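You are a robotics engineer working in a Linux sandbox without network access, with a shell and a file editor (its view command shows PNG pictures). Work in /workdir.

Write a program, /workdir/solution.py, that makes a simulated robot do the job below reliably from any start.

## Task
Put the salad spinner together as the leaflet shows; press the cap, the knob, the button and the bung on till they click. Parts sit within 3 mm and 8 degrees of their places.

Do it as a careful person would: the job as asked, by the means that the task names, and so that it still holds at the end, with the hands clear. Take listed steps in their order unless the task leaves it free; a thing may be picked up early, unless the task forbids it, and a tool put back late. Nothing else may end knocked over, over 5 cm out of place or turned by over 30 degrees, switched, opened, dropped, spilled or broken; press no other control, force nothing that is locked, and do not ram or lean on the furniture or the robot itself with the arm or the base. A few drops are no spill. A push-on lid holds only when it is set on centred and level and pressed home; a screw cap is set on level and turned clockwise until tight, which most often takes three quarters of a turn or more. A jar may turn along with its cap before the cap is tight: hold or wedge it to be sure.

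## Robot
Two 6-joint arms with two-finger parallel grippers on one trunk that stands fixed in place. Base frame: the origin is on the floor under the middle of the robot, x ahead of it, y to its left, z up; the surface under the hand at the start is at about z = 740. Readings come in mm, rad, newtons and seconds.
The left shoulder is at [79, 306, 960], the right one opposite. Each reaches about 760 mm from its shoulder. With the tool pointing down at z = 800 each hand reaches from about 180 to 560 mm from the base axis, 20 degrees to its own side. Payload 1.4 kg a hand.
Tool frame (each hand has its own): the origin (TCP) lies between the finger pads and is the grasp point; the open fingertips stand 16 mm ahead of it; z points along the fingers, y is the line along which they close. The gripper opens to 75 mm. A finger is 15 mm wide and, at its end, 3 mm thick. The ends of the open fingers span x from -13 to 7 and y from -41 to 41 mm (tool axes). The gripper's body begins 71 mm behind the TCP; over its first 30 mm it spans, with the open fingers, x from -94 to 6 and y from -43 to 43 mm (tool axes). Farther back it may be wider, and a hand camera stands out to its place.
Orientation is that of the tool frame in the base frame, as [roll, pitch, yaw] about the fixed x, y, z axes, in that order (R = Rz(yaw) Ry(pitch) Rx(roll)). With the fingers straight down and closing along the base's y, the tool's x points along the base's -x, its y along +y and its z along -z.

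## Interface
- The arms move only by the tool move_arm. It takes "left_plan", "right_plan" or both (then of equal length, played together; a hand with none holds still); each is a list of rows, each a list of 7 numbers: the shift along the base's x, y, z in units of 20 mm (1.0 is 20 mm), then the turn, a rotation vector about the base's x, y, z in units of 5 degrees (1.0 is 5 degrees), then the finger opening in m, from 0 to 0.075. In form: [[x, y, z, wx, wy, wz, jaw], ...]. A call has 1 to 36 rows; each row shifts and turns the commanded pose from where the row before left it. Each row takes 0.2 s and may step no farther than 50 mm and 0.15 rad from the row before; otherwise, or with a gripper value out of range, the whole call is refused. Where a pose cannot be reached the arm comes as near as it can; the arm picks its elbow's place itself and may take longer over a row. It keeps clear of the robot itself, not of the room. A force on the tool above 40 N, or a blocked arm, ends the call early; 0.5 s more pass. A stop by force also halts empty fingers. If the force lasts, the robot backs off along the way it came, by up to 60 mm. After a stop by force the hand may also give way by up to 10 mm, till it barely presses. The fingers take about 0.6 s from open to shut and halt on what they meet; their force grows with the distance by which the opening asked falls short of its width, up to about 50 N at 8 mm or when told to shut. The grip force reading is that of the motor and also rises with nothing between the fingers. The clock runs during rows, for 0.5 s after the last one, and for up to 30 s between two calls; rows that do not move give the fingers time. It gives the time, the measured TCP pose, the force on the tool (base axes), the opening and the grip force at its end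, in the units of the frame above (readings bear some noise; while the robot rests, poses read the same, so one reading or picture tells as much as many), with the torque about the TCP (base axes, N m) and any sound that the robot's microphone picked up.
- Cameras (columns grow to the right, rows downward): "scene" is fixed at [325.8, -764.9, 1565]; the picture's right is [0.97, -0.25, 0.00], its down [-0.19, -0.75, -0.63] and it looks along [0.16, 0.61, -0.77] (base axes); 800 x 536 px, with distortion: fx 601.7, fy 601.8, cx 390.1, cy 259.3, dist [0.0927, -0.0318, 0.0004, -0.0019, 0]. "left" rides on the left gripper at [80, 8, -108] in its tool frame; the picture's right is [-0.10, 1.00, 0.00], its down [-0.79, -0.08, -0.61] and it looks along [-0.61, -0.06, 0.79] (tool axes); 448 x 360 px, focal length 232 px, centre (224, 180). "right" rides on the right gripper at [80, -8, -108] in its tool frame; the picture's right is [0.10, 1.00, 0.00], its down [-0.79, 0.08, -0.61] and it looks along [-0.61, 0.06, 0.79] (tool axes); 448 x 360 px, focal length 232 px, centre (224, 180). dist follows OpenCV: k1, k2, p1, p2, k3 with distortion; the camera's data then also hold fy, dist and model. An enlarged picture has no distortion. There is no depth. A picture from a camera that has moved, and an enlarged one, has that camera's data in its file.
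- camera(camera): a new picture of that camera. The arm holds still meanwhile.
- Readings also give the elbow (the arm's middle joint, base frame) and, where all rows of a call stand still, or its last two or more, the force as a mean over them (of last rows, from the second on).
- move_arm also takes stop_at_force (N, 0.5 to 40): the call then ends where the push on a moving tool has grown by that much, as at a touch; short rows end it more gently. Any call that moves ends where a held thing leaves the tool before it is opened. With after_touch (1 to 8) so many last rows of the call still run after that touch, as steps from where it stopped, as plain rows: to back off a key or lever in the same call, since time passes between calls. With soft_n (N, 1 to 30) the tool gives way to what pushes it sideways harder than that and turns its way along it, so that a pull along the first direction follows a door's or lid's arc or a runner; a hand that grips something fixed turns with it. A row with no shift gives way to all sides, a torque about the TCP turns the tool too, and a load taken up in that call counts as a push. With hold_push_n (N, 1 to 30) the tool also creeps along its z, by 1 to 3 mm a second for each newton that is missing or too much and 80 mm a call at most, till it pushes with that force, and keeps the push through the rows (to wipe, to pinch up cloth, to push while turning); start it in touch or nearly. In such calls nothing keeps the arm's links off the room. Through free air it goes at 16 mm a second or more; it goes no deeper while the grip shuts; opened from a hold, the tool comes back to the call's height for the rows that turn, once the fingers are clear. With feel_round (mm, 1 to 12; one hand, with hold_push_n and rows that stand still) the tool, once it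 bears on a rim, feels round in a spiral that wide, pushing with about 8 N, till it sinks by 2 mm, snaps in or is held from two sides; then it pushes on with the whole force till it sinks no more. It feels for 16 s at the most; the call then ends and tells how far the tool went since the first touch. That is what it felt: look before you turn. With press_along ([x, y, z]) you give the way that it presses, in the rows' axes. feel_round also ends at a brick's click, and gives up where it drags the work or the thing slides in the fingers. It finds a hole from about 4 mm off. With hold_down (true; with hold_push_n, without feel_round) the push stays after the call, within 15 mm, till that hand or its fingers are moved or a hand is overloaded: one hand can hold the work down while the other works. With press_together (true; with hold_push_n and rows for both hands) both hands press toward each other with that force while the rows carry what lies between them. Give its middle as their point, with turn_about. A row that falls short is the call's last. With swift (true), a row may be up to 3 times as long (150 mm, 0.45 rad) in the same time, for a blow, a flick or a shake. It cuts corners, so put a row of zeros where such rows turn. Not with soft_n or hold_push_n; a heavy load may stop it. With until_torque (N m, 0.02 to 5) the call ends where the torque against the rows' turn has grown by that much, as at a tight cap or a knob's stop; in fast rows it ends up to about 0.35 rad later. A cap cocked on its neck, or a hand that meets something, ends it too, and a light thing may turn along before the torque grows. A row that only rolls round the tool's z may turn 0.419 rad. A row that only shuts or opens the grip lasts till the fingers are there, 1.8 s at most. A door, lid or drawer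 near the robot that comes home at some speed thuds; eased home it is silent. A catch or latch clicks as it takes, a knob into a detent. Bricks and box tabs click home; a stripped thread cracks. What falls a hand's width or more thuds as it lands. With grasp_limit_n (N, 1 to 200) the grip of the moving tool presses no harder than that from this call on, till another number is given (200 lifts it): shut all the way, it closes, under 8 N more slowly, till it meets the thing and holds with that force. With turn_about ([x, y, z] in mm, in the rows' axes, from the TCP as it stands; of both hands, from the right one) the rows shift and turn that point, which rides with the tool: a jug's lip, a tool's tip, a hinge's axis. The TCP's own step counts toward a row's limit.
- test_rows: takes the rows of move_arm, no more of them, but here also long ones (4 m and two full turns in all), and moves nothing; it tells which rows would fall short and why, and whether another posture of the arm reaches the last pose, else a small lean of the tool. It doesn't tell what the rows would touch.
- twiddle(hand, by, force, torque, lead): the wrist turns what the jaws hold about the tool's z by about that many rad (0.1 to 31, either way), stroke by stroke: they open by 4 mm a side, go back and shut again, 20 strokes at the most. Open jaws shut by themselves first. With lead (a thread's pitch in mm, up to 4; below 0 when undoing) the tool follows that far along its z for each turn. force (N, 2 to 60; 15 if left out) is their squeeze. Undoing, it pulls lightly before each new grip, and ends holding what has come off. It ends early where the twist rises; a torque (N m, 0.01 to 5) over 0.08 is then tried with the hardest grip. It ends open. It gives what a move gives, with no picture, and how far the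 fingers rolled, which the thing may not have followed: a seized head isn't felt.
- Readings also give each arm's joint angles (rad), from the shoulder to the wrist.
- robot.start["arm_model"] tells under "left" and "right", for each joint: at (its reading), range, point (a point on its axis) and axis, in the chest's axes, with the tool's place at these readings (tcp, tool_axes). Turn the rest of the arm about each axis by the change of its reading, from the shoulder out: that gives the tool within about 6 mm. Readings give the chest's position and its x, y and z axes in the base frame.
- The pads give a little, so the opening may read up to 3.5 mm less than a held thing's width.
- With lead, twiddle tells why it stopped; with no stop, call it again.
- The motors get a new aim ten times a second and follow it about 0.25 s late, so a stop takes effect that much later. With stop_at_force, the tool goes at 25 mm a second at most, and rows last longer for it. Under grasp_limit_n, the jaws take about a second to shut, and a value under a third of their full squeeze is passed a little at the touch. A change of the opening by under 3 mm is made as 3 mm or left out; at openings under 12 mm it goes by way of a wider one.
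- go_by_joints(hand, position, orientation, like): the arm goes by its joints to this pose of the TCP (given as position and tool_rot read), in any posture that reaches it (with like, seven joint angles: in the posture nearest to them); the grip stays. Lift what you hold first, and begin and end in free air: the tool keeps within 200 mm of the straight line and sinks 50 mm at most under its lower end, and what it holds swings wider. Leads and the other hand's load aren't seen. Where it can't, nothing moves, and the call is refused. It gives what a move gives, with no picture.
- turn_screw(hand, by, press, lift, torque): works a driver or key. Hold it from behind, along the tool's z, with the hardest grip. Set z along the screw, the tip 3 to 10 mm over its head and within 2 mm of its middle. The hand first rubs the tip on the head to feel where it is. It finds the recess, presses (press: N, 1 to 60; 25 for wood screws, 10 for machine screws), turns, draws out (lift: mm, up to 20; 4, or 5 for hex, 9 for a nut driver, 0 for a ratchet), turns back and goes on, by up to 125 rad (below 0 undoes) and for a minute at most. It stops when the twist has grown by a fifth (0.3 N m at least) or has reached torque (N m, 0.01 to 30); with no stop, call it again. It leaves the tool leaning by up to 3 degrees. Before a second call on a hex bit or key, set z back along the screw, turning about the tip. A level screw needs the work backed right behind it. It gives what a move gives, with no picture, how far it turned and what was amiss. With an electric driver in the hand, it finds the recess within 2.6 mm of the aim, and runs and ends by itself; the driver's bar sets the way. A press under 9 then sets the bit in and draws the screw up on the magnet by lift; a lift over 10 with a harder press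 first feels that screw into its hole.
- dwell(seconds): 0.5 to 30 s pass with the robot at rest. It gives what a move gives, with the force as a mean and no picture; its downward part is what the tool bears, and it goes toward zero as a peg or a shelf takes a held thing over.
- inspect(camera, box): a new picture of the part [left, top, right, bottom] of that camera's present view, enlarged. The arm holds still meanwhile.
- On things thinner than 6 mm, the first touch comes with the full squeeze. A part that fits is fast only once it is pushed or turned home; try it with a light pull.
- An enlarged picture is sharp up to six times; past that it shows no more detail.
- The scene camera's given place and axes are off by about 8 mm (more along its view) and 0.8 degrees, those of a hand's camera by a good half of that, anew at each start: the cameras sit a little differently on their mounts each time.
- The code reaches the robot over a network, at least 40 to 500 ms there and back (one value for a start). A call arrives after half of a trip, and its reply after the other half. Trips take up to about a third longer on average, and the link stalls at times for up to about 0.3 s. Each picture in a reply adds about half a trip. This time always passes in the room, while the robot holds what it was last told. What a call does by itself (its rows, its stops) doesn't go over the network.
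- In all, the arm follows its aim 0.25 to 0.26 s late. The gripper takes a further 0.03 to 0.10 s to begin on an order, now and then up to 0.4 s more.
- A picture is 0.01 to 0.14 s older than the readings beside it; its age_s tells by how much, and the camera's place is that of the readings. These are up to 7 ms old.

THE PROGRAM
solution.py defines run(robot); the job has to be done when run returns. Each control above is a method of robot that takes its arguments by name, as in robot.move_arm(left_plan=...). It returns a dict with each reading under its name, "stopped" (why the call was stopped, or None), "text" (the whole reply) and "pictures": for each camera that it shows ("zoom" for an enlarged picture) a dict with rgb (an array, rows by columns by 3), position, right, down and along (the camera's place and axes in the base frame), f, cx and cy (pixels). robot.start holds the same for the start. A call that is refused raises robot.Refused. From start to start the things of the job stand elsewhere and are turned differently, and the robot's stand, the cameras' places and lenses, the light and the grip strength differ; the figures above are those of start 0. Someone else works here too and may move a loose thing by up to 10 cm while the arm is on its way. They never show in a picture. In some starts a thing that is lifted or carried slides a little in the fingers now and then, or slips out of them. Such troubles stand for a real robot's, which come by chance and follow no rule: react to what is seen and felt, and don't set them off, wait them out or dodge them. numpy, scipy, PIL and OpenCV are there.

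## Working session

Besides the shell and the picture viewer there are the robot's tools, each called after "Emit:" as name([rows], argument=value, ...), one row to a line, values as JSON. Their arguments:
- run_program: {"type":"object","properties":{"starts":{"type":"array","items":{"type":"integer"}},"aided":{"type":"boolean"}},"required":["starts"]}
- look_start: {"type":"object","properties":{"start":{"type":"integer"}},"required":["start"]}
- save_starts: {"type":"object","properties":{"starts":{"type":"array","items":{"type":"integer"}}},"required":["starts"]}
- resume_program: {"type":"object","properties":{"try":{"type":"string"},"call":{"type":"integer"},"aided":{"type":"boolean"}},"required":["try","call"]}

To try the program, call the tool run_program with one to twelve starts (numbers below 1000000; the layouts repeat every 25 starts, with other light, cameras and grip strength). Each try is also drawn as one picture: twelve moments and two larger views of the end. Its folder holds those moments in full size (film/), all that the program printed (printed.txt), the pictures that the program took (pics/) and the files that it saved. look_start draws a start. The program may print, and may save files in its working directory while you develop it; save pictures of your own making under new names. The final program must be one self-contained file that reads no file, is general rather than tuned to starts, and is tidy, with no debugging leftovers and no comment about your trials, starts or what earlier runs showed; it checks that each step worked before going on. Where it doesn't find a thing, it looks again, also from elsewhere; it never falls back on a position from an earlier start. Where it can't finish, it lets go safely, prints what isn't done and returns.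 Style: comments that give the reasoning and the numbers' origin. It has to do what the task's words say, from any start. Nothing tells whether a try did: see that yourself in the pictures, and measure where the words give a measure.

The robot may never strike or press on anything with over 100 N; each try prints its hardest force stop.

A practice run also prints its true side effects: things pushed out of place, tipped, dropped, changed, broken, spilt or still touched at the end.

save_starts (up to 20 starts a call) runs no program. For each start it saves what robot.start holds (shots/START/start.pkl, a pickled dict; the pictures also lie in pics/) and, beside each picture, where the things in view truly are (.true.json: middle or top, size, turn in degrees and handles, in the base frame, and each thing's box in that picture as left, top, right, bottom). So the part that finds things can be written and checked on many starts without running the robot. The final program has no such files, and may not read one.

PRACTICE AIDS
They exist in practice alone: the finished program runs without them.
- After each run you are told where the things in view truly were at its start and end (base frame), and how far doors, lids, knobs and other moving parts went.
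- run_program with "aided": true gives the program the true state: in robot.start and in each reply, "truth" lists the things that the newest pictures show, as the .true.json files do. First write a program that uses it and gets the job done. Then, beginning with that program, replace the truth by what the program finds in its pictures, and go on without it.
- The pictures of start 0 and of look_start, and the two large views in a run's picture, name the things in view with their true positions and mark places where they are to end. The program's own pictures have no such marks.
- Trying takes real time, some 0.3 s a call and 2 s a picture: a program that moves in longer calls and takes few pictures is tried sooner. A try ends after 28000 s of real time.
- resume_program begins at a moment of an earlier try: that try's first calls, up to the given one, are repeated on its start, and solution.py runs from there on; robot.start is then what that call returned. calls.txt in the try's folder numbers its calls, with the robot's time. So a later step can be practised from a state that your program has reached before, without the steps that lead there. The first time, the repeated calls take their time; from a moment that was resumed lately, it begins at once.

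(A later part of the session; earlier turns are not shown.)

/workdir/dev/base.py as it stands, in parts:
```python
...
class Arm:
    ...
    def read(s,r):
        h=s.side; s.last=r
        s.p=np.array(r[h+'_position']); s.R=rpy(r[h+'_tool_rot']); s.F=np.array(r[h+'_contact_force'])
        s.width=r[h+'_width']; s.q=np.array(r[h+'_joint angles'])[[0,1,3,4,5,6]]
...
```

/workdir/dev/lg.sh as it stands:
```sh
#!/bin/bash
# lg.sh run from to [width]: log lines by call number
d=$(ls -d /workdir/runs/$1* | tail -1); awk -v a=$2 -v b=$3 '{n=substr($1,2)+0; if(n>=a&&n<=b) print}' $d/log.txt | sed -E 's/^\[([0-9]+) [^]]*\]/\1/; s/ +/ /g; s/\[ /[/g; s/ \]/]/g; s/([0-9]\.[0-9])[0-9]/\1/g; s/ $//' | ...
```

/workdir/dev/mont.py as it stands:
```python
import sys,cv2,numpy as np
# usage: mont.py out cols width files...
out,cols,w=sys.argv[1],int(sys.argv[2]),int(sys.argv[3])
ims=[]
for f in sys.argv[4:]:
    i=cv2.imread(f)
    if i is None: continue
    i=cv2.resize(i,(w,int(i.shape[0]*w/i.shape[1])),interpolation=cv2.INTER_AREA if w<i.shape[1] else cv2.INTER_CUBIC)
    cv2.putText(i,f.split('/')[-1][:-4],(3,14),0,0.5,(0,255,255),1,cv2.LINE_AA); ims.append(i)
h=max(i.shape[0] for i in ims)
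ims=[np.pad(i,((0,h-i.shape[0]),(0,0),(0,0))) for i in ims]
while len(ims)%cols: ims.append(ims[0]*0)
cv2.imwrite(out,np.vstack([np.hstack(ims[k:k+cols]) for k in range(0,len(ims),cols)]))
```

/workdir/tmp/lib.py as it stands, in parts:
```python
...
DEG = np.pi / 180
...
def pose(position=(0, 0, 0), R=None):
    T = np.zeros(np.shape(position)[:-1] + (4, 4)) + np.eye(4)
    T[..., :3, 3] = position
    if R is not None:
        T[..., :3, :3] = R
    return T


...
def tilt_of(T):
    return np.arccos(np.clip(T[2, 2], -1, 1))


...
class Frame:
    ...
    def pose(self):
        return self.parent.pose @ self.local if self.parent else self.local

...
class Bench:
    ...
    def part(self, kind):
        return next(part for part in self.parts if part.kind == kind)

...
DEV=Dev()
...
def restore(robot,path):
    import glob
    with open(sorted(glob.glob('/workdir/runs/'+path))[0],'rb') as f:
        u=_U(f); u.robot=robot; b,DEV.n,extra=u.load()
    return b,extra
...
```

View /workdir/tmp/m.png

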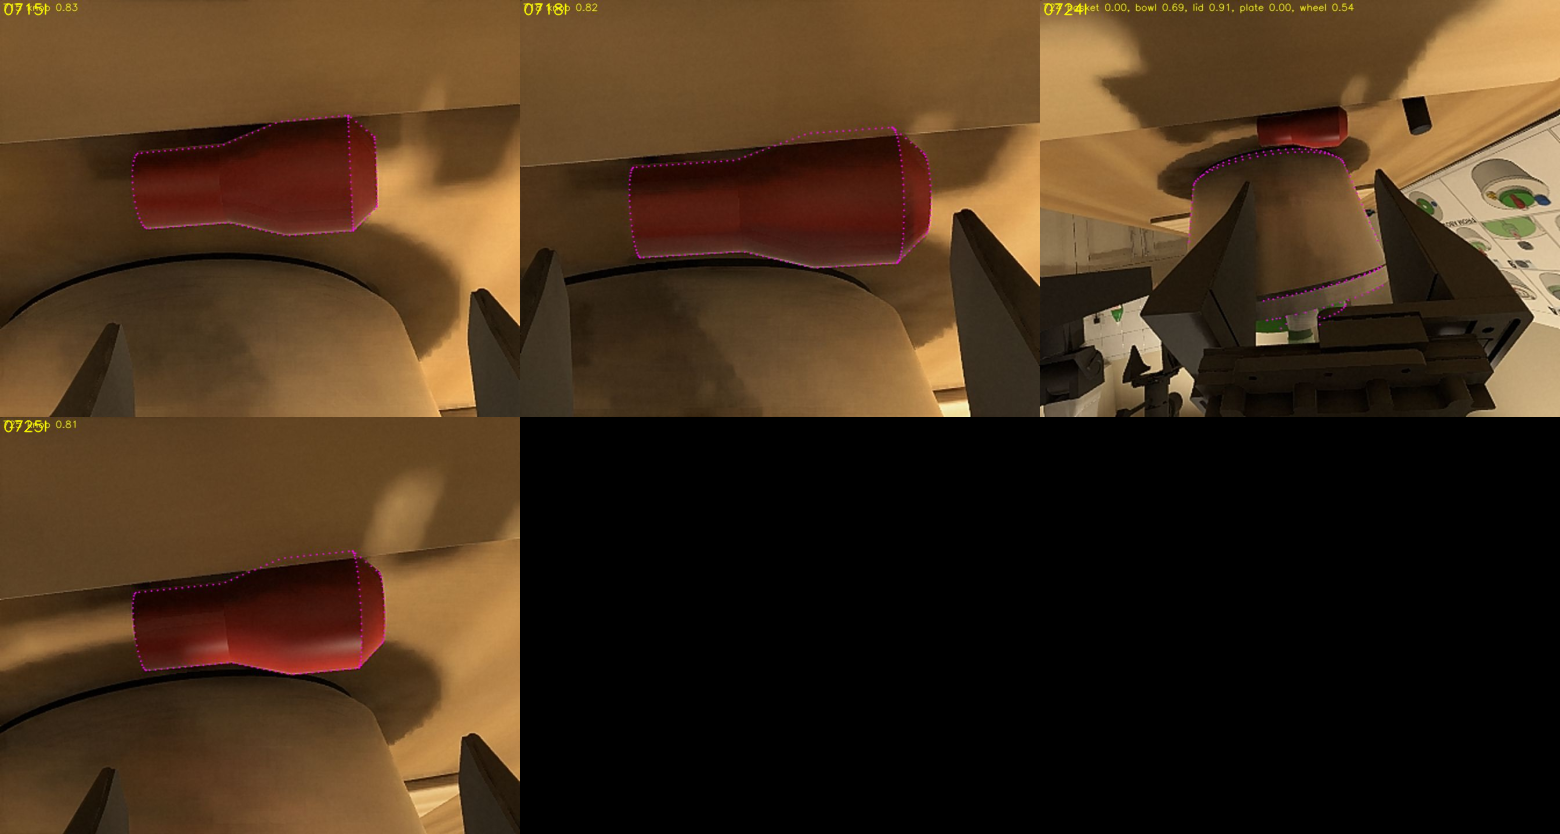

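```bash
cd /workdir; cat > tmp/tl.py <<'E'
import glob
exec(open('/workdir/tmp/lib.py').read()); DEV.quiet=True
for run in sorted(glob.glob('runs/028_start*'))+['runs/027_start85']:
    out=[]
    for f in sorted(glob.glob(run+'/ck/*.pkl')):
        if '_on_' in f: continue
        b,_=restore(object(),f[5:]); lid=b.part('lid')
        if lid.parent: out.append(f'{tilt_of(lid.pose)/DEG:.1f}/{tilt_of(b.part("bowl").pose)/DEG:.1f}/{lid.pose[2,3]-832.5:.0f}')
    print(run[5:],*out)
E
python3 tmp/tl.py; dev/lg.sh 028_start124 0 9999 250 | grep -E "=====|TROUBLE|WORK|ENTRY|CAUGHT|SHOVE|heard|stopped" | cut -c1-130 | tail -64
```

```text
028_start100 0.2/0.2/0 0.0/0.2/1 0.1/0.1/2 0.1/0.0/2 0.2/0.0/2 0.2/0.0/2 0.2/0.1/2 0.2/0.0/2 0.1/0.1/3 0.2/0.3/2 0.1/0.4/2
028_start101 0.6/0.6/2 0.2/0.6/1 0.2/0.6/2 0.3/0.7/3 0.3/0.7/2 0.4/0.6/2 0.3/0.4/2 0.3/0.5/2 0.3/0.5/2 0.3/0.5/2 0.4/0.7/2
028_start104 0.2/0.2/1 0.2/0.1/1 0.2/0.1/2 0.3/0.1/2 0.4/0.2/2 0.3/0.2/2 0.3/0.2/2 0.3/0.3/2 0.3/0.2/2 0.2/0.2/2 0.2/0.2/1
028_start106 0.2/0.2/1 0.0/0.2/2 0.1/0.2/2 0.1/0.1/2 0.2/0.1/2 0.2/0.2/2 0.2/0.1/1 0.2/0.2/1 3.3/0.5/5 3.3/0.9/5 3.1/0.6/5
028_start111 0.5/0.5/1 0.1/0.3/2 0.2/0.3/2 0.3/0.2/2 0.2/0.2/3 0.2/0.3/2 0.3/0.1/2 0.4/0.0/2 0.2/0.1/2 0.3/0.4/3 0.3/0.5/3
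028_start114 0.4/0.4/0 0.3/0.3/1 0.2/0.2/2 0.3/0.0/3 0.3/0.1/2 0.3/0.1/2 0.3/0.1/2 0.3/0.2/2 0.6/0.3/3 0.4/0.1/3 0.4/0.4/3
028_start117 0.3/0.3/1 0.2/0.1/2 0.3/0.1/2 0.1/0.1/2 0.1/0.2/3 0.3/0.2/2 0.2/0.5/2 0.2/0.5/1 0.3/0.4/3 0.3/0.4/2 0.2/0.4/2
028_start124 0.4/0.4/4 0.2/0.4/2 0.2/0.3/3 0.3/0.3/3 0.2/0.4/2 0.2/0.3/2 0.2/0.2/1 0.2/0.1/2 0.1/0.1/2 0.1/0.1/2 0.2/0.6/2
027_start85 0.2/0.2/1 0.1/0.1/1 0.1/0.0/1 0.1/0.1/1 0.1/0.1/1 0.2/0.1/1 0.2/0.1/1 0.2/0.0/0 0.3/0.3/1 0.2/0.1/1 0.2/0.2/1
106 ===== basket left from [577. 280. 787.] t0 lean 20>20 w 18 drop 0.0 cost 1.2/1.2
148 ===== plate right from [369. 161. 785.] t0 lean 30>30 w 12 drop 0.0 cost 0.3/0.3
194 ===== lid right from [559. -384. 761.] t0 lean 25>25 w 5 drop 0.0 cost 1.7/1.7
261 CAUGHT
276 TROUBLE the lid has not come to rest in its place
276 ===== lid right from [404. -101. 848.] t0 lean 25>24 w 5 drop 0.0 cost 0.4/0.4
342 ===== sun right from [714. -345. 750.] t0 lean 45>45 w 18.8 drop 2.0 cost 1.3/1.3
397 ===== planet right from [318. -301. 755.] t21 lean 17>10 w 14 drop 1.0 cost 2.0/2.0
436 CAUGHT
444 ===== planet right from [563. -250. 757.] t0 lean 10>10 w 14 drop 1.0 cost 1.0/1.0
493 ===== planet right from [497. -228. 757.] t0 lean 35>35 w 14 drop 1.0 cost 1.0/1.0
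533 ===== wheel right from [338. -439. 769.] t0 lean 5>5 w 24 drop 1.0 cost 0.9/0.9
584 ===== collar right from [360. -246. 753.] t0 lean 25>25 w 22 drop 2.0 cost 1.9/1.9
630 ===== cap right from [367. -298. 756.] t0 lean 15>15 w 24 drop 0.0 cost 0.9/0.9
673 move r 2 [-0.0 -0.2 -2.8] -> [413.6 -97.6 912.] F [0.3 0.9 9.6] w 22.9 54.5 heard: snap
679 ===== knob left from [648. -22. 762.] t50 lean 54>70 w 22.8 drop 0.0 cost 5.4/5.4
686 TROUBLE the knob lies otherwise than it seemed, and needs another grip
686 ===== knob REST [364.7 -266.0 759.4] t90 right from [649. -22. 760.] t56 lean 46>10 w 22.8 drop 0.0 cost 3.0/10.5
695 TROUBLE the knob is not between the fingers
706 ===== knob REST [390.2 181.4 759.4] t90 right from [653. -23. 751.] t84 lean 46>40 w 22.8 drop 0.0 cost 5.0/12.7
729 ===== knob left from [410. 205. 760.] t90 lean 35>55 w 22.8 drop 0.0 cost 1.6/1.6
780 move l 3 [0.1 1.7 -1.6] -> [387.5 -119.6 923.] F [0.3 0.8 13.4] w 21.4 54.7 heard: snap
787 ===== plunger left from [650. 36. 752.] t0 lean 40>40 w 12 drop 5.0 cost 2.4/2.4
838 ===== button left from [348. 341. 760.] t0 lean 15>15 w 30 drop 0.0 cost 0.4/0.4
855 move l 20 [49.1 -372.0 157.6] -> [454.6 143.7 905.3] F [-0.6 0. -0.1] w 0.0 41.4 stopped in row 12 (left hand): the held thing
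855 TROUBLE the button slipped out of the fingers
857 ===== button left from [495. 154. 760.] t0 lean 20>20 w 30 drop 0.0 cost 0.4/0.4
905 TROUBLE the button does not go onto its place
916 ===== button left from [496. 155. 760.] t0 lean 20>20 w 30 drop 0.0 cost 0.4/0.4
965 TROUBLE the button does not go onto its place
976 ===== button left from [497. 154. 760.] t0 lean 35>35 w 30 drop 0.0 cost 0.5/0.5
1027 TROUBLE the button does not go onto its place
1036 ===== button left from [497. 154. 760.] t0 lean 15>15 w 30 drop 0.0 cost 0.6/0.6
1089 TROUBLE the button does not go onto its place
1100 ===== button left from [494. 154. 760.] t0 lean 45>45 w 30 drop 0.0 cost 0.7/0.7
1150 TROUBLE the button does not go onto its place
1152 move l 19 [90.9 186.4 -99.3] -> [498.4 158.2 817.] F [-0.3 -0.1 1.4] w 0.0 40.9 stopped in row 18 (left hand): the held thing
1154 ===== button left from [485. 113. 762.] t87 lean 32>55 w 30 drop 0.0 cost 1.3/1.3
1205 move l 3 [-1.8 1.4 -4.1] -> [407.8 -30.1 884.4] F [-4.4 4. 6.4] w 28.4 53.9 heard: snap
1211 ===== bung right from [372. 290. 759.] t0 lean 45>45 w 12.6 drop 0.0 cost 1.8/1.8
1268 move r 2 [-0.2 -0.0 -2.5] -> [411.3 -172. 877.9] F [-5.8 -2. 15.2] w 11.4 54.4 heard: snap
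```

```bash
cd /workdir; dev/lg.sh 028_start124 868 905 120 | grep -v "not visible" | head -70; python3 dev/mont.py tmp/m.png 3 520 $(ls runs/028_start124/v/08{8,9}*.jpg | tail -9)
```

```text
868 move l 6 [-2.9 1.1 22.8] -> [499.6 151.5 796.] F [0.5 0. -2.] w 28.6 53.8
869 fit left px5.4 button m0.8 n159 s0.1 ok d [0.2 -0.1 0.0] [0.2 0.7 0.]
869 in hand [-0.9 -0.0 -0.2 0.0 0.7 -0.0]
871 move l 13 [-90.2 -181.4 162.5] -> [409.3 -28.9 959.5] F [-1.4 1.1 -1.1] w 28.6 54.2
872 fit left px0.9 wheel m0.8 n55 s6.2 ok d [-0.7 -2.2 1.5] [-0.0 0.0 -0.0]
872 fit left px0.9 lid m0.8 n332 s1.3 ok d [-0.2 -0.3 0.4] [-0.1 0.1 -0.1]
872 fit left px0.8 bowl m0.9 n30 s4.6 ok d [-0.3 -1.7 0.3] [-0.3 0.1 0.5]
873 fit left px5.4 button m0.9 n159 s0.0 ok d [-0. -0.0 -0.0] [0.1 0.0 0.]
874 move l 3 [-0.2 -1.4 -2.8] -> [408. -30.2 960.3] F [0. 0.1 0.6] w 28.6 53.7
874 steer 77.3 at [0.2 1.6 77.7] slant 0.6 doubt 1.6
876 fit left px3.0 lid m0.7 n596 s0.9 ok d [-0.2 0.2 -0.8] [-0.0 0.1 -0.2]
876 fit left px5.4 button m0.9 n112 s0.4 ok d [0.0 0.0 0.1] [-0.2 -0.1 -0.]
876 fit scene px4.0 lid m0.7 n279 s0.4 ok d [0.1 0.1 -0.0] [-0. -0.0 0.]
876 seen at [-0.5 1.3 78.7] slant 0.6 doubt 0.5
877 move l 8 [3.7 -4.2 -12.0] -> [409.8 -35.3 948.6] F [0.6 -0.2 0.7] w 28.6 54.3
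877 steer 66.7 at [1.6 -4.1 67.] slant 0.4 doubt 0.6
878 move l 7 [-2.4 2.5 -10.8] -> [408.4 -30.3 933.7] F [2.6 -2.6 0.3] w 28.6 54.4
878 steer 55.0 at [-0.6 0.3 52.1] slant 0.6 doubt 0.7
879 move l 7 [0.5 -0.1 -15.1] -> [408.8 -31.3 921.7] F [0.2 -1.3 0.6] w 28.6 54.0
879 steer 40.2 at [0.0 -0.3 40.1] slant 0.6 doubt 0.7
880 move l 7 [0.1 0.2 -12.5] -> [408.5 -31. 910.4] F [-0.2 -0.3 1.6] w 28.6 54.1
880 steer 28.1 at [-0.2 -0.1 28.8] slant 0.6 doubt 0.7
881 move l 7 [0.2 0.2 -12.2] -> [409.8 -30.9 899.5] F [1.2 -0.9 8.1] w 28.6 54.8
881 steer 16.8 at [0.7 -0.3 17.9] slant 0.6 doubt 0.8
882 move l 4 [-0.3 0.0 2.9] -> [410.3 -34. 900.5] F [-3.2 5.1 0.5] w 28.6 54.0
884 fit left px3.2 lid m0.7 n299 s0.2 ok d [-0.2 -0.3 -0.3] [-0.0 0.1 -0.0]
884 fit left px4.9 button m0.9 n144 s0.0 ok d [0.0 -0.0 -0.1] [0.1 -0.0 -0.]
884 fit scene px4.0 lid m0.8 n261 s0.1 ok d [0.0 0.1 -0.0] [-0. -0.0 0.]
884 seen at [1.3 -1.9 19.7] slant 0.8 doubt 0.6
885 move l 3 [2.7 0.0 2.0] -> [411.1 -31.2 900.4] F [1.9 -2.1 4.1] w 28.6 53.7
885 steer 19.7 at [1.7 -0.5 19.2] slant 0.7 doubt 0.6
886 move l 4 [-2.2 -0.1 -6.8] -> [409.4 -32.9 898.7] F [1. -1.2 10.6] w 28.6 53.7
886 steer 12.3 at [0.9 -1.6 17.4] slant 0.6 doubt 0.7
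887 move l 7 [-3.5 0.4 7.4] -> [407.9 -34. 903.4] F [-4.1 3.2 -0.6] w 28.6 53.6
889 fit left px3.2 lid m0.7 n297 s0.5 ok d [-0.5 -0.9 0.1] [-0.0 0.0 -0.1]
889 fit left px5.0 button m0.9 n144 s0.0 ok d [0. 0.0 0.0] [0.0 -0.0 -0.]
889 fit scene px4.0 lid m0.8 n254 s0.4 ok d [0.3 0.3 -0.1] [0.0 -0.0 0.0]
889 seen at [-0.5 -1.6 22.2] slant 0.7 doubt 0.6
890 move l 3 [3.2 -2.4 2.2] -> [408.9 -34.4 904.2] F [1.1 -1.2 -0.7] w 28.6 54.0
890 steer 22.3 at [0.4 -2.6 22.8] slant 0.6 doubt 0.6
891 move l 4 [-0.5 2.5 -10.5] -> [409.3 -32.5 898.8] F [-0.6 -0.6 11.6] w 28.4 54.2
891 steer 12.3 at [0.5 -1.4 17.3] slant 0.8 doubt 0.7
892 move l 7 [-2.2 2.0 9.1] -> [407.9 -31.5 904.2] F [-1.7 2.4 -1.] w 28.4 54.2
894 fit left px3.2 lid m0.8 n313 s0.7 ok d [0.8 0.9 0.2] [-0.1 0.0 0.1]
894 fit left px5.0 button m0.9 n142 s0.0 ok d [0.0 0.0 -0.0] [0.0 0. 0.]
894 fit scene px4.0 lid m0.8 n254 s0.7 ok d [-0.4 -0.4 0.0] [0.0 -0.0 -0.0]
894 seen at [-2.0 -0.7 23.1] slant 0.4 doubt 0.6
895 move l 2 [1.8 0.6 -1.4] -> [409. -30.7 903.8] F [-2.5 1.3 -0.3] w 28.4 54.1
895 steer 23.1 at [-0.7 -0.5 22.2] slant 0.5 doubt 0.6
896 move l 7 [3.8 -2.1 -10.1] -> [411.6 -32. 898.5] F [0.7 -0.4 11.9] w 28.4 53.9
896 steer 12.3 at [2.0 -2. 16.9] slant 0.6 doubt 0.7
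897 move l 7 [-1.2 0.8 8.6] -> [412.4 -31.7 900.8] F [-3.6 3.4 0.4] w 28.4 54.1
899 fit left px3.2 lid m0.7 n295 s0.1 ok d [0.3 0.3 -0.3] [0.0 -0. 0.0]
899 fit left px5.0 button m0.9 n139 s0.0 ok d [0.0 -0.0 -0.0] [0.0 -0.0 0.]
899 fit scene px4.0 lid m0.8 n268 s0.1 ok d [-0.0 -0.1 -0.0] [0.0 -0.0 -0.]
899 seen at [1.9 -1.6 19.8] slant 0.1 doubt 0.6
900 move l 3 [1.3 -1.3 1.9] -> [412.3 -31.9 901.3] F [2.2 -2.2 0.7] w 28.4 53.9
900 steer 19.8 at [2.3 -1.9 20.0] slant 0.1 doubt 0.6
901 move l 4 [-2.3 1.9 -7.7] -> [411.2 -31.3 899.2] F [0.3 0.1 8.8] w 28.4 54.0
901 steer 12.3 at [1.8 -1.5 17.7] slant 1.2 doubt 0.7
902 move l 7 [-1.1 0.8 8.7] -> [409.9 -30.1 904.4] F [-3.1 2.9 -0.8] w 28.4 54.4
904 fit left px3.2 lid m0.7 n306 s0.1 ok d [-0.0 -0.3 -0.2] [-0.0 0.0 -0.0]
904 fit left px5.0 button m0.9 n142 s0.0 ok d [0.0 0.0 0.0] [0.0 0.0 0.]
904 fit scene px4.0 lid m0.8 n263 s0.2 ok d [0.1 0.2 -0.1] [0.0 -0.0 0.0]
904 seen at [0.0 0.4 23.3] slant 0.5 doubt 0.6
905 move l 2 [-0.0 -0.4 0.] -> [410.2 -31.4 904.5] F [-3.5 2.1 -1.] w 28.4 54.1
905 steer 23.4 at [1.1 -0.5 23.3] slant 0.6 doubt 0.6
905 TROUBLE the button does not go onto its place
```

View /workdir/tmp/m.png

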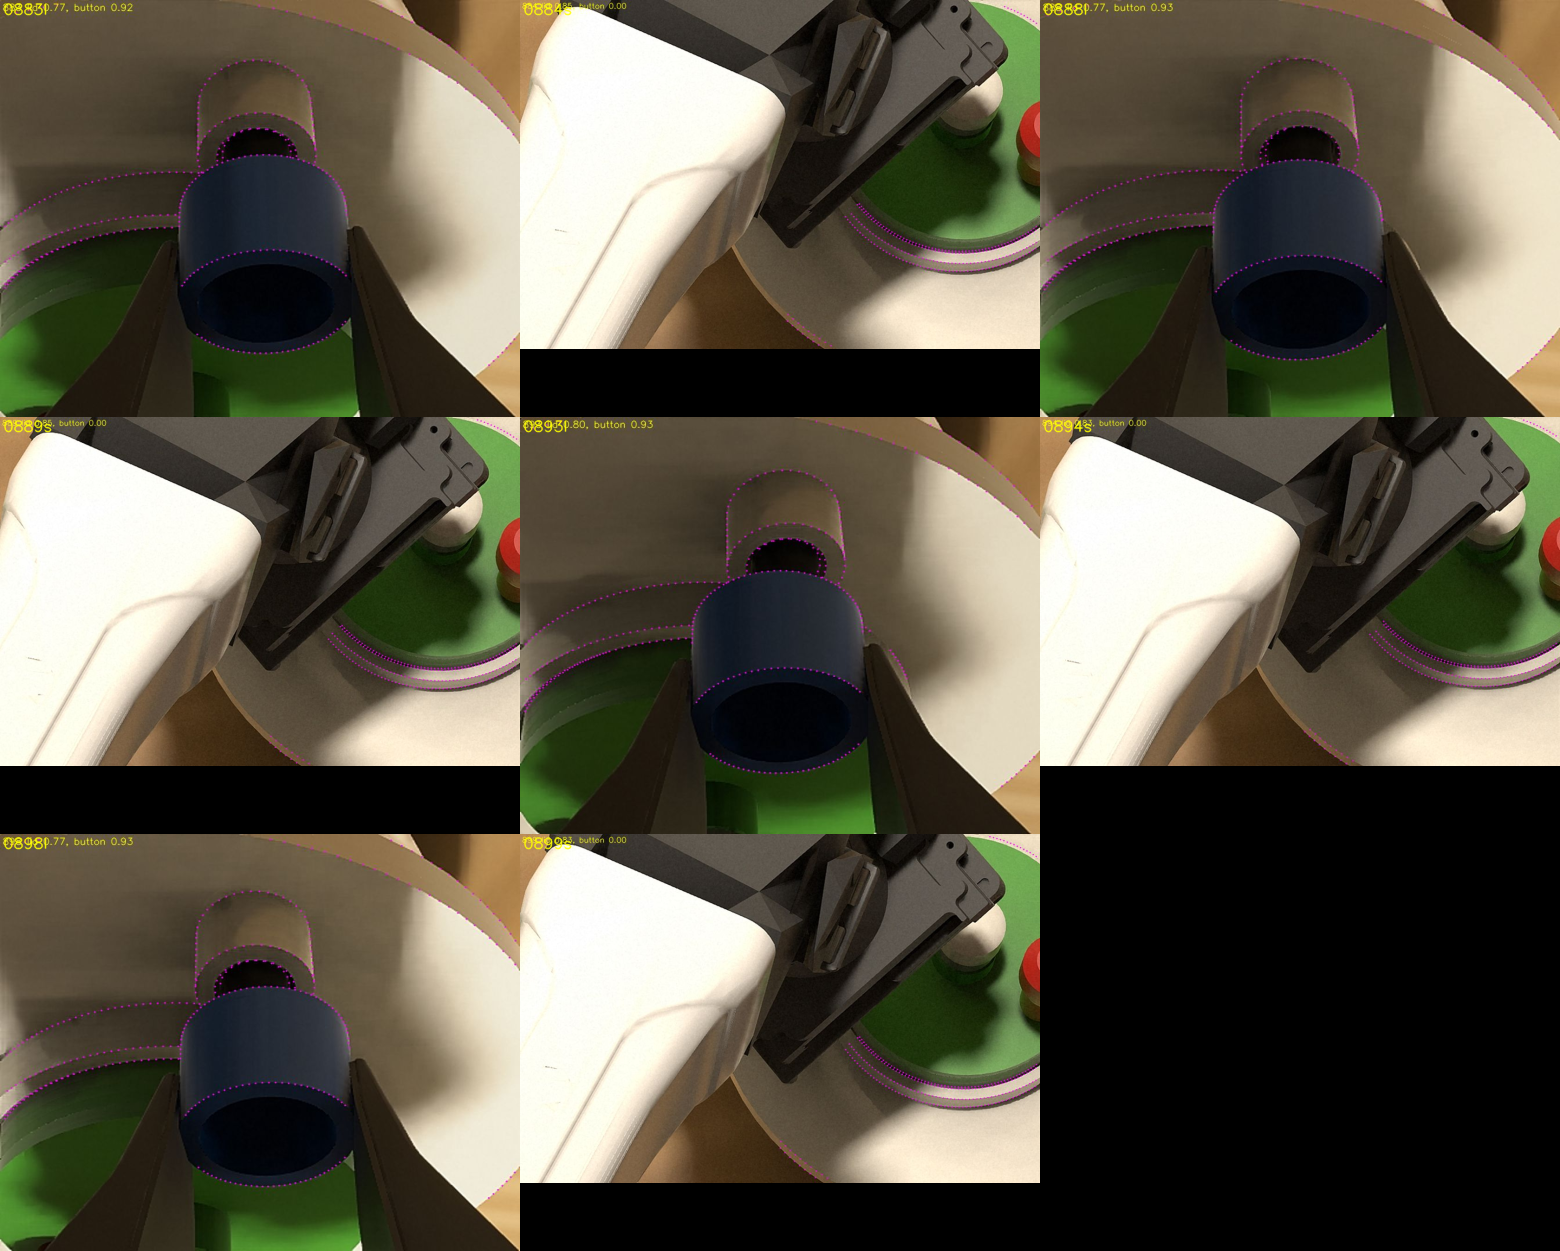

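```bash
cd /workdir; cat src/40_fitting.py
```

```text
# ======================================================================================
# Laying a shape's edges on those of a picture
# ======================================================================================

FAINT = 0.02  # an edge of this contrast (in log brightness) is as likely grain as not
# In logarithms an edge is as strong in the shade as in the light; DARK is added first, to keep
# the grain of the darks down. TONES turns red, green and blue into brightness and two hues.
DARK, TONES = 25, np.float32([[1 / 3, 1.5, 0], [1 / 3, -1.5, 1], [1 / 3, 0, -1]])


class View:
    """A picture, free of distortion, with the camera that took it."""

    def __init__(self, camera, picture):
        self.camera, self.rgb, self.f = camera, picture["rgb"], picture["f"]
        self.centre = np.array([picture["cx"], picture["cy"]]) - 0.5  # pixel middles are whole
        self.extent = np.array(self.rgb.shape[1::-1])
        if "dist" in picture:
            K = np.array([[self.f, 0, self.centre[0]], [0, self.f, self.centre[1]], [0, 0, 1]])
            lens = K * [[1, 1, 1], [1, picture["fy"] / self.f, 1], [1, 1, 1]]
            self.rgb = cv2.undistort(self.rgb, lens, np.array(picture["dist"], float), None, K)
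        self.blurs = {}

    def pixels(self, points):
        return points[..., :2] / points[..., 2:] * self.f + self.centre

    def shows(self, points, border=3):
        u = self.pixels(points)
        return (points[..., 2] > 20) & np.all((u > border) & (u < self.extent - 1 - border), axis=-1)

    def blurred(self, sigma):
        sigma = round(sigma, 1)
        if sigma not in self.blurs:
            self.blurs[sigma] = cv2.GaussianBlur(self.rgb.astype(np.float32) + DARK, (0, 0), sigma)
        return self.blurs[sigma]

    def contrast(self):
        image = np.log(self.blurred(1.5)) @ TONES
        slope = np.hypot(*(norm(cv2.Sobel(image, -1, i, 1 - i)) / 8 for i in (0, 1)))
        return slope / (slope + FAINT)

    def nearest_edges(self, u, normals, reach):
        """For each pixel, how far along its normal the likeliest edge lies, and how sure it is."""
        sigma = max(0.7, reach / 5)
        steps = np.arange(-1.5 * sigma - reach, reach + 1.6 * sigma, 0.7 * sigma)
        steps -= steps.mean()
        along = normals[:, ::-1] * [1, -1] * 1.5 * sigma
        at = np.float32((u + along * [[[-1]], [[0]], [[1]]]).reshape(-1, 1, 2)
                        + np.tile(normals, (3, 1))[:, None] * steps[:, None])
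        cut = cv2.remap(self.blurred(sigma), at[..., 0], at[..., 1], cv2.INTER_CUBIC,
                        borderMode=cv2.BORDER_REPLICATE).reshape(3, len(u), -1, 3).mean(0)
        rise = (cut[:, 2:] - cut[:, :-2]) / 1.4
        # The edge's place comes from plain differences: logarithms would shift it into the darker side.
        slope, strength = norm(rise / cut.mean(1, keepdims=True) @ TONES), norm(rise / cut[:, 1:-1] @ TONES)[:, 1:-1]
        before, here, after = slope[:, :-2], slope[:, 1:-1], slope[:, 2:]
        sure = strength ** 2 / (strength ** 2 + FAINT ** 2) * ((here >= before) & (here > after))
        best = (np.sqrt(strength) * sure * np.exp(-0.5 * (steps[2:-2] / (0.6 * reach)) ** 2)).argmax(1)
        before, here, after, sure = (a[np.arange(len(u)), best] for a in (before, here, after, sure))
        between = (before - after) / np.minimum(before - 2 * here + after, -1e-9)
        return steps[2:-2][best] + 0.35 * sigma * np.clip(between, -1, 1), sure

    def grain(self, sigma):
        """Which way the edges run at this blur: the cosine and sine of twice their normal's angle,
        fading where they are faint. The two maps are smaller than the picture by the scale given last."""
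        scale = max(1.0, sigma / 1.3)
        image = cv2.resize(self.blurred(sigma), None, fx=1 / scale, fy=1 / scale, interpolation=cv2.INTER_LINEAR)
        image = np.log(image) @ TONES
        gx, gy = (cv2.Sobel(image, -1, i, 1 - i, scale=sigma / scale / 8) for i in (1, 0))
        xx, xy, yy = (gx * gx).sum(2), (gx * gy).sum(2), (gy * gy).sum(2)
        return (xx - yy) / (xx + yy + FAINT ** 2), 2 * xy / (xx + yy + FAINT ** 2), scale

    def agreement(self, u, normals, sigma):
        """How well each row of pixels lies on edges with these normals, from -1 to 1."""
        *maps, scale = self.grain(sigma)
        at = np.float32((u + 0.5) / scale - 0.5)
        straight, slanted = (cv2.remap(image, at[..., 0], at[..., 1], cv2.INTER_LINEAR) for image in maps)
        a, b = normals.T
        return (straight * (a * a - b * b) + slanted * 2 * a * b).mean(-1)

    def best_shifts(self, u, normals, cov, sigma, count):
        """The shifts that lay most of these pixels on edges that run their way."""
        *maps, scale = self.grain(sigma)
        r = int(min(3.5 * np.sqrt(np.diag(cov).max()) / scale + 2, 60))
        straight, slanted = (np.pad(image, r + 1) for image in maps)
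        score = np.zeros((2 * r + 1, 2 * r + 1), np.float32)
        for (x, y), (a, b) in zip(np.round((u + 0.5) / scale + 0.5).astype(int), normals):
            window = np.s_[y:y + 2 * r + 1, x:x + 2 * r + 1]
            score += (a * a - b * b) * straight[window] + 2 * a * b * slanted[window]
        shifts = np.moveaxis(np.mgrid[-r:r + 1, -r:r + 1][::-1], 0, -1) * scale
        score = score / len(u) - 0.012 * (shifts @ inverse(cov + np.eye(2) * scale ** 2) * shifts).sum(-1)
        peaks = (score == cv2.dilate(score, np.ones((3, 3)))) & (score > score.max() - 0.15)
        return shifts[peaks][np.argsort(-score[peaks])[:count]]


def nothing_hidden(points):
    return np.zeros(len(points), bool)


class Fit:
    """The pose of a shape in one view, from a guess M (in the camera's frame) with covariance cov.

    hidden(points) tells which points other things cover. `match` is the share of the
    shape's edges that were found, `count` how many were looked for; `info` and `pull` are
    the measurement of the step from M."""

    def __init__(self, view, shape, M, cov, hidden, starts=3, thorough=False):
        self.view, self.shape, self.guess, self.hidden = view, shape, M, hidden
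        self.depth = max(norm(put(M, shape.middle)), 50)
        self.px = view.f / self.depth  # pixels to the mm
        self.fine = max(2.0, 0.5 * self.px)  # the shapes are good to some tenths of a mm
        self.cov = cov + np.diag(spread(0.1, 0.05) ** 2)
        self.match, self.merit, self.count, self.surprise, self.pose = 0.0, -np.inf, 0, 0.0, M
        u, normals, motion, _ = self.sample(M, 5)
        if len(u) < 8:
            return
        # Of the doubt, a mere shift is searched for, and the rest sets how far to feel.
        shift = motion.mean(0)
        shift_cov = shift @ self.cov @ shift.T
        gain = self.cov @ shift.T @ inverse(shift_cov)
        across = np.einsum("ni,nij->nj", normals, motion)
        rest = np.sqrt(np.mean((across @ (self.cov - gain @ shift @ self.cov) * across).sum(1)))
        reach = np.clip(2.5 * rest, 1.5 * self.fine, 24)
        shifts = [np.zeros(2)]
        if np.sqrt(np.trace(shift_cov)) > 0.6 * self.fine:
            u, normals, _, _ = self.sample(M, max(4, reach))
            if len(u) >= 8:
                shifts = view.best_shifts(u, normals, shift_cov, max(1, reach / 4), starts)
        for start in shifts:
            self.refine(gain @ start, reach)
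        if thorough and self.match < 0.75:
            for step in self.swarm(np.sqrt(np.mean((across @ self.cov * across).sum(1)))):
                self.refine(step, min(reach, 2.5 * self.fine))

    @property
    def good(self):
        # A shape laid on mere wood grain and shadows finds a third of its edges at the most.
        return self.match > 0.5 and self.count >= 14 and self.surprise < 25

    def swarm(self, width):
        """A few steps that lay the shape on edges, bred from many drawn at random from the doubt,
        which spreads the edges by `width` pixels. This finds what a turn or a change of distance
        has put out of the reach of refine()."""
        M, random = self.guess, np.random.default_rng(0)
        points, normals = self.visible(M, 4)[0], self.sample(M, 4)[1]
        points, normals = points[::len(points) // 120 + 1] - M[:3, 3], normals[::len(points) // 120 + 1]
        root, trials = np.linalg.cholesky(self.cov), np.zeros((1, 6))
        for scatter in 1.3, 0.4, 0.2, 0.1, 0.05:
            trials = np.repeat(trials, 1600 // len(trials), 0) + scatter * random.normal(size=(1600, 6))
            steps = trials @ root.T
            moved = points @ Rotation.from_rotvec(steps[:, 3:]).as_matrix().mT + (M[:3, 3] + steps[:, :3])[:, None]
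            u = self.view.pixels(moved)
            score = self.view.agreement(u, normals, np.clip(0.3 * scatter * width, 1, 6)) - 0.004 * norm(trials) ** 2
            best = []  # the likeliest, but no two alike
            for i in np.argsort(-score)[:300]:
                apart = np.abs(((u[best] - u[i]) * normals).sum(-1)).mean(-1)
                if len(best) < 40 and np.all(apart > max(0.25 * scatter * width, 0.7 * self.fine)):
                    best.append(i)
            trials = trials[np.resize(best, 40)]
        return steps[best[:4]]

    def visible(self, M, gap):
        """The shape's edges as the view shows them at M, in the camera's frame."""
        points, tangents, outward = self.shape.edges(inverse(M)[:3, 3], gap / self.px)
        points = put(M, points)
        keep = self.view.shows(points)
        if keep.any():
            keep[keep] = ~self.hidden(points[keep])
        return points[keep], tangents[keep] @ M[:3, :3].T, outward[keep] @ M[:3, :3].T

    def sample(self, M, gap):
        """Pixels on the shape's edges, their normals, their motion with a step of M, and
        whether the normal points out of (1) or into (-1) an outline."""
        points, tangents, outward = self.visible(M, gap)
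        slide = np.concatenate([np.tile(np.eye(2), (len(points), 1, 1)),
                                -points[:, :2, None] / points[:, 2:, None]], 2) * self.view.f / points[:, 2:, None]
        normals = unit(np.einsum("nij,nj->ni", slide, tangents))[:, ::-1] * [1, -1]
        motion = np.concatenate([slide, np.cross((points - M[:3, 3])[:, None], slide)], 2)
        return self.view.pixels(points), normals, motion, np.sign(np.einsum("ni,nij,nj->n", normals, slide, outward))

    def refine(self, step, reach):
        # A seventh unknown takes up the blur and glare that swell an outline, by half a pixel or so.
        x, prior = np.r_[step, 0], np.diag(np.full(7, 1 / 0.55 ** 2))
        prior[:6, :6] = inverse(self.cov)
        rounds = int(np.ceil(np.log(reach / self.fine) / np.log(1.5))) + 1
        for reach in [*np.geomspace(reach, self.fine, rounds), self.fine]:
            u, normals, motion, outward = self.sample(nudged(self.guess, x[:6]), max(4, reach))
            if len(u) < 8:
                return
            J = np.c_[np.einsum("ni,nij->nj", normals, motion), outward]
            found, sure = self.view.nearest_edges(u, normals, reach)
            value = found + J[:, :6] @ x[:6]
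            # Neighbouring points share their errors, so they count as 40 at the most.
            worth = sure * min(0.5, 40 / len(u)) / (reach / 5) ** 2
            for _ in range(4):
                miss = (value - J @ x) / (reach / 3)
                weight = worth / (1 + miss ** 2) ** 2
                info, pull = J.T @ (J * weight[:, None]), J.T @ (weight * value)
                x = np.linalg.solve(info + prior, pull)
        match = np.mean(sure / (1 + miss ** 4))
        merit = match - 0.01 * x @ prior @ x
        if merit > self.merit:
            self.match, self.merit, self.count, self.pose = match, merit, len(u), nudged(self.guess, x[:6])
            swell = info[:6, 6] / (info[6, 6] + prior[6, 6])
            info, pull = info[:6, :6] - np.outer(swell, info[6, :6]), pull[:6] - swell * pull[6]
            # No picture is trusted beyond the shape's own errors and a fifth of a pixel.
            side, line = 0.07 + 0.2 / self.px, unit(put(self.guess, self.shape.middle))
            floor = np.diag(np.r_[[side] * 3, [2 * side / self.shape.size] * 3] ** 2)
            floor[:3, :3] += np.outer(line, line) * (0.5 * side * self.depth / self.shape.size) ** 2
            soften = inverse(np.eye(6) + info @ floor)
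            self.info, self.pull = soften @ info, soften @ pull
            step = np.linalg.solve(self.info + prior[:6, :6], self.pull)
            self.surprise = step @ prior[:6, :6] @ step
```

```bash
cd /workdir; dev/lg.sh 028_start124 0 706 140 | grep -E "knob" | head -40; dev/lg.sh 028_start117 0 9999 250 | grep -E "=====|TROUBLE|WORK|ENTRY|CAUGHT|SHOVE|heard|stopped|at grasp" | cut -c1-110 | sed -n 7,60p
```

```text
49 clue scene knob [646. -20. 772.5] -> knob 1.4 [634.8 -31.2 743.3] tilt 42
49 fit scene px3.5 knob m0.7 n183 s1.1 ok d [-2.0 -0.6 -0.0] [-2.5 7.7 -1.9]
679 ===== knob left from [648. -22. 762.] t50 lean 54>70 w 22.8 drop 0.0 cost 5.4/5.4
686 fit left px3.9 knob m0.2 n170 s2.2 BAD d [-0.0 -0.7 -2.2] [-0.9 1.2 -1.]
686 fit scene px3.5 knob m0.8 n80 s2.8 ok d [-0.8 0.0 0.5] [-1.9 6.0 -1.5]
686 TROUBLE the knob lies otherwise than it seemed, and needs another grip
686 ===== knob REST [364.7 -266.0 759.4] t90 right from [649. -22. 760.] t56 lean 46>10 w 22.8 drop 0.0 cost 3.0/10.5
693 fit right px3.9 knob m0.2 n218 s0.6 BAD d [0.7 -0.1 0.1] [0.1 -0. -0.0]
693 fit scene px3.5 knob m0.8 n52 s0.4 ok d [-0.0 -0.0 0.0] [-0.2 0.8 0.0]
695 fit right px4.9 knob m0.2 n268 s1.4 BAD d [0.4 -0.2 1.1] [0.2 0.1 0.2]
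695 TROUBLE the knob is not between the fingers
697 clue right knob [618. -54. 772.5] -> knob 0.7 [425.2 -191.9 849.3] tilt 34
701 clue scene knob [646. -20. 772.5] -> knob 1.5 [631.7 -30.9 744.9] tilt 50
701 fit scene px3.5 knob m0.7 n183 s0.0 ok d [1.5 -0.4 -3.6] [-0.4 1.3 -0.3]
705 clue right knob [638. -30. 772.5] -> knob 1.6 [629.9 -31.4 748.5] tilt 84
705 fit right px2.4 knob m0.8 n127 s0.0 ok d [0.0 0.0 -0.0] [0. -0.0 -0.]
706 fit scene knob not visible
706 ===== knob REST [390.2 181.4 759.4] t90 right from [653. -23. 751.] t84 lean 46>40 w 22.8 drop 0.0 cost 5.0/12.7
178 at grasp, off [0.6 -1.1 0.1 0.0 -0.1 -0.4]
231 ===== sun right from [627. -33. 758.] t0 lean 40>39 w 18.8 drop 2.0 cost 1.3/1.3
244 at grasp, off [0.1 0.0 0.5 -0.0 -0.0 0.0]
286 ===== planet left from [594. 23. 757.] t33 lean 31>25 w 14 drop 1.0 cost 2.8/2.8
297 at grasp, off [0.5 -0.0 0.5 0.1 0.2 -0.0]
335 ===== planet left from [327. -118. 754.] t19 lean 30>40 w 14 drop 1.0 cost 1.1/1.1
346 at grasp, off [-0.8 0.1 -0.2 0.0 0.2 -0.0]
387 ===== planet REST [491.3 -142.2 764.4] t90 left from [458. 24. 754.] t154 lean 30>40 w 29 drop 0.0 cost 3.
398 at grasp, off [-0.5 1.0 0.1 0.0 0.0 0.0]
411 ===== planet right from [499. -154. 764.] t90 lean 32>65 w 14 drop 1.0 cost 3.2/3.2
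423 at grasp, off [0.8 -0.8 -0.9 -0.3 -0.3 0.1]
426 TROUBLE the fingers did not get the planet
426 ===== planet right from [499. -154. 765.] t90 lean 32>65 w 14 drop 1.0 cost 5.2/5.2
435 at grasp, off [-0.8 -0.3 -0.4 -0.3 0.5 0.2]
438 TROUBLE the fingers did not get the planet
438 ===== planet right from [500. -150. 765.] t91 lean 56>65 w 14 drop 1.0 cost 5.3/5.3
448 at grasp, off [-1.4 0.0 -0.1 0.0 0.1 0.1]
451 TROUBLE the fingers did not get the planet
451 ===== planet right from [499. -146. 766.] t90 lean 54>65 w 14 drop 1.0 cost 6.6/6.6
456 TROUBLE the planet is not where it was
464 ===== planet right from [508. -132. 764.] t90 lean 32>65 w 14 drop 1.0 cost 3.5/3.5
475 at grasp, off [-0.0 -1.3 -0.1 -0.3 0.1 0.0]
507 ===== wheel right from [401. -245. 769.] t0 lean 35>35 w 24 drop 1.0 cost 1.0/1.0
516 at grasp, off [0.5 0.0 0.0 -0.0 -0.4 0.1]
559 ===== collar left from [425. -64. 753.] t0 lean 20>19 w 22 drop 2.0 cost 1.7/1.7
570 at grasp, off [-1.1 0.8 -0.4 0.4 0.1 -0.1]
610 ===== cap left from [375. -94. 756.] t0 lean 25>25 w 24 drop 0.0 cost 0.9/0.9
622 at grasp, off [-0.4 -0.8 -0.0 0.0 0.0 -0.2]
656 move l 3 [-4.6 1.7 -3.2] -> [394.2 150.9 905.3] F [-2.2 2.3 11.4] w 22.6 53.1 heard: snap
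662 ===== knob left from [684. 215. 751.] t83 lean 43>40 w 22.8 drop 0.0 cost 2.5/2.5
675 at grasp, off [0.3 -0.9 0.1 -0.2 -0.1 -0.1]
719 ENTRY FAILED
751 move l 1 [0. 0. 0.] -> [369.6 122. 920.1] F [-0.7 0.8 2.] w 21.4 52.9 hold_push_n=5 feel_round=3 stopped i
754 ENTRY FAILED
780 ENTRY FAILED
814 move l 1 [0. 0. 0.] -> [370. 120.3 920.2] F [-1.3 0.6 1.4] w 21.4 52.5 hold_push_n=5 feel_round=3 stopped 
817 ENTRY FAILED
847 ENTRY FAILED
849 TROUBLE the knob does not go onto its place
861 ===== knob left from [684. 215. 750.] t83 lean 43>40 w 22.8 drop 0.0 cost 4.5/4.5
870 at grasp, off [1.0 0.0 0.8 0.2 -0.1 -0.]
905 move l 3 [-2.2 -0.6 -4.2] -> [369.3 126.1 913.2] F [-3.2 -3.6 17.6] w 21.4 52.6 heard: snap
911 ===== plunger left from [572. 266. 752.] t0 lean 20>20 w 12 drop 5.0 cost 1.8/1.8
922 at grasp, off [-0.6 1.2 -0.9 0.2 -0.1 0.3]
963 ===== button left from [436. 541. 759.] t0 lean 15>15 w 30 drop 0.0 cost 0.5/0.5
974 at grasp, off [0.9 -0.7 -0.4 -0.3 0.0 -0.1]
1019 ENTRY FAILED
1046 move l 2 [-0.6 -0.2 -2.9] -> [395.1 223.2 872.3] F [1.6 -0.4 9.6] w 28.8 53.4 heard: snap
1052 ===== bung left from [371. 496. 760.] t0 lean 5>5 w 12.6 drop 0.0 cost 1.1/1.1
1065 at grasp, off [-0.5 0.3 -0.0 -0.0 0.2 -0.1]
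1099 move l 3 [-0.4 0.3 -4.0] -> [393.3 76.7 871.7] F [2.3 -1.7 16.3] w 11.5 53.0 heard: snap
```

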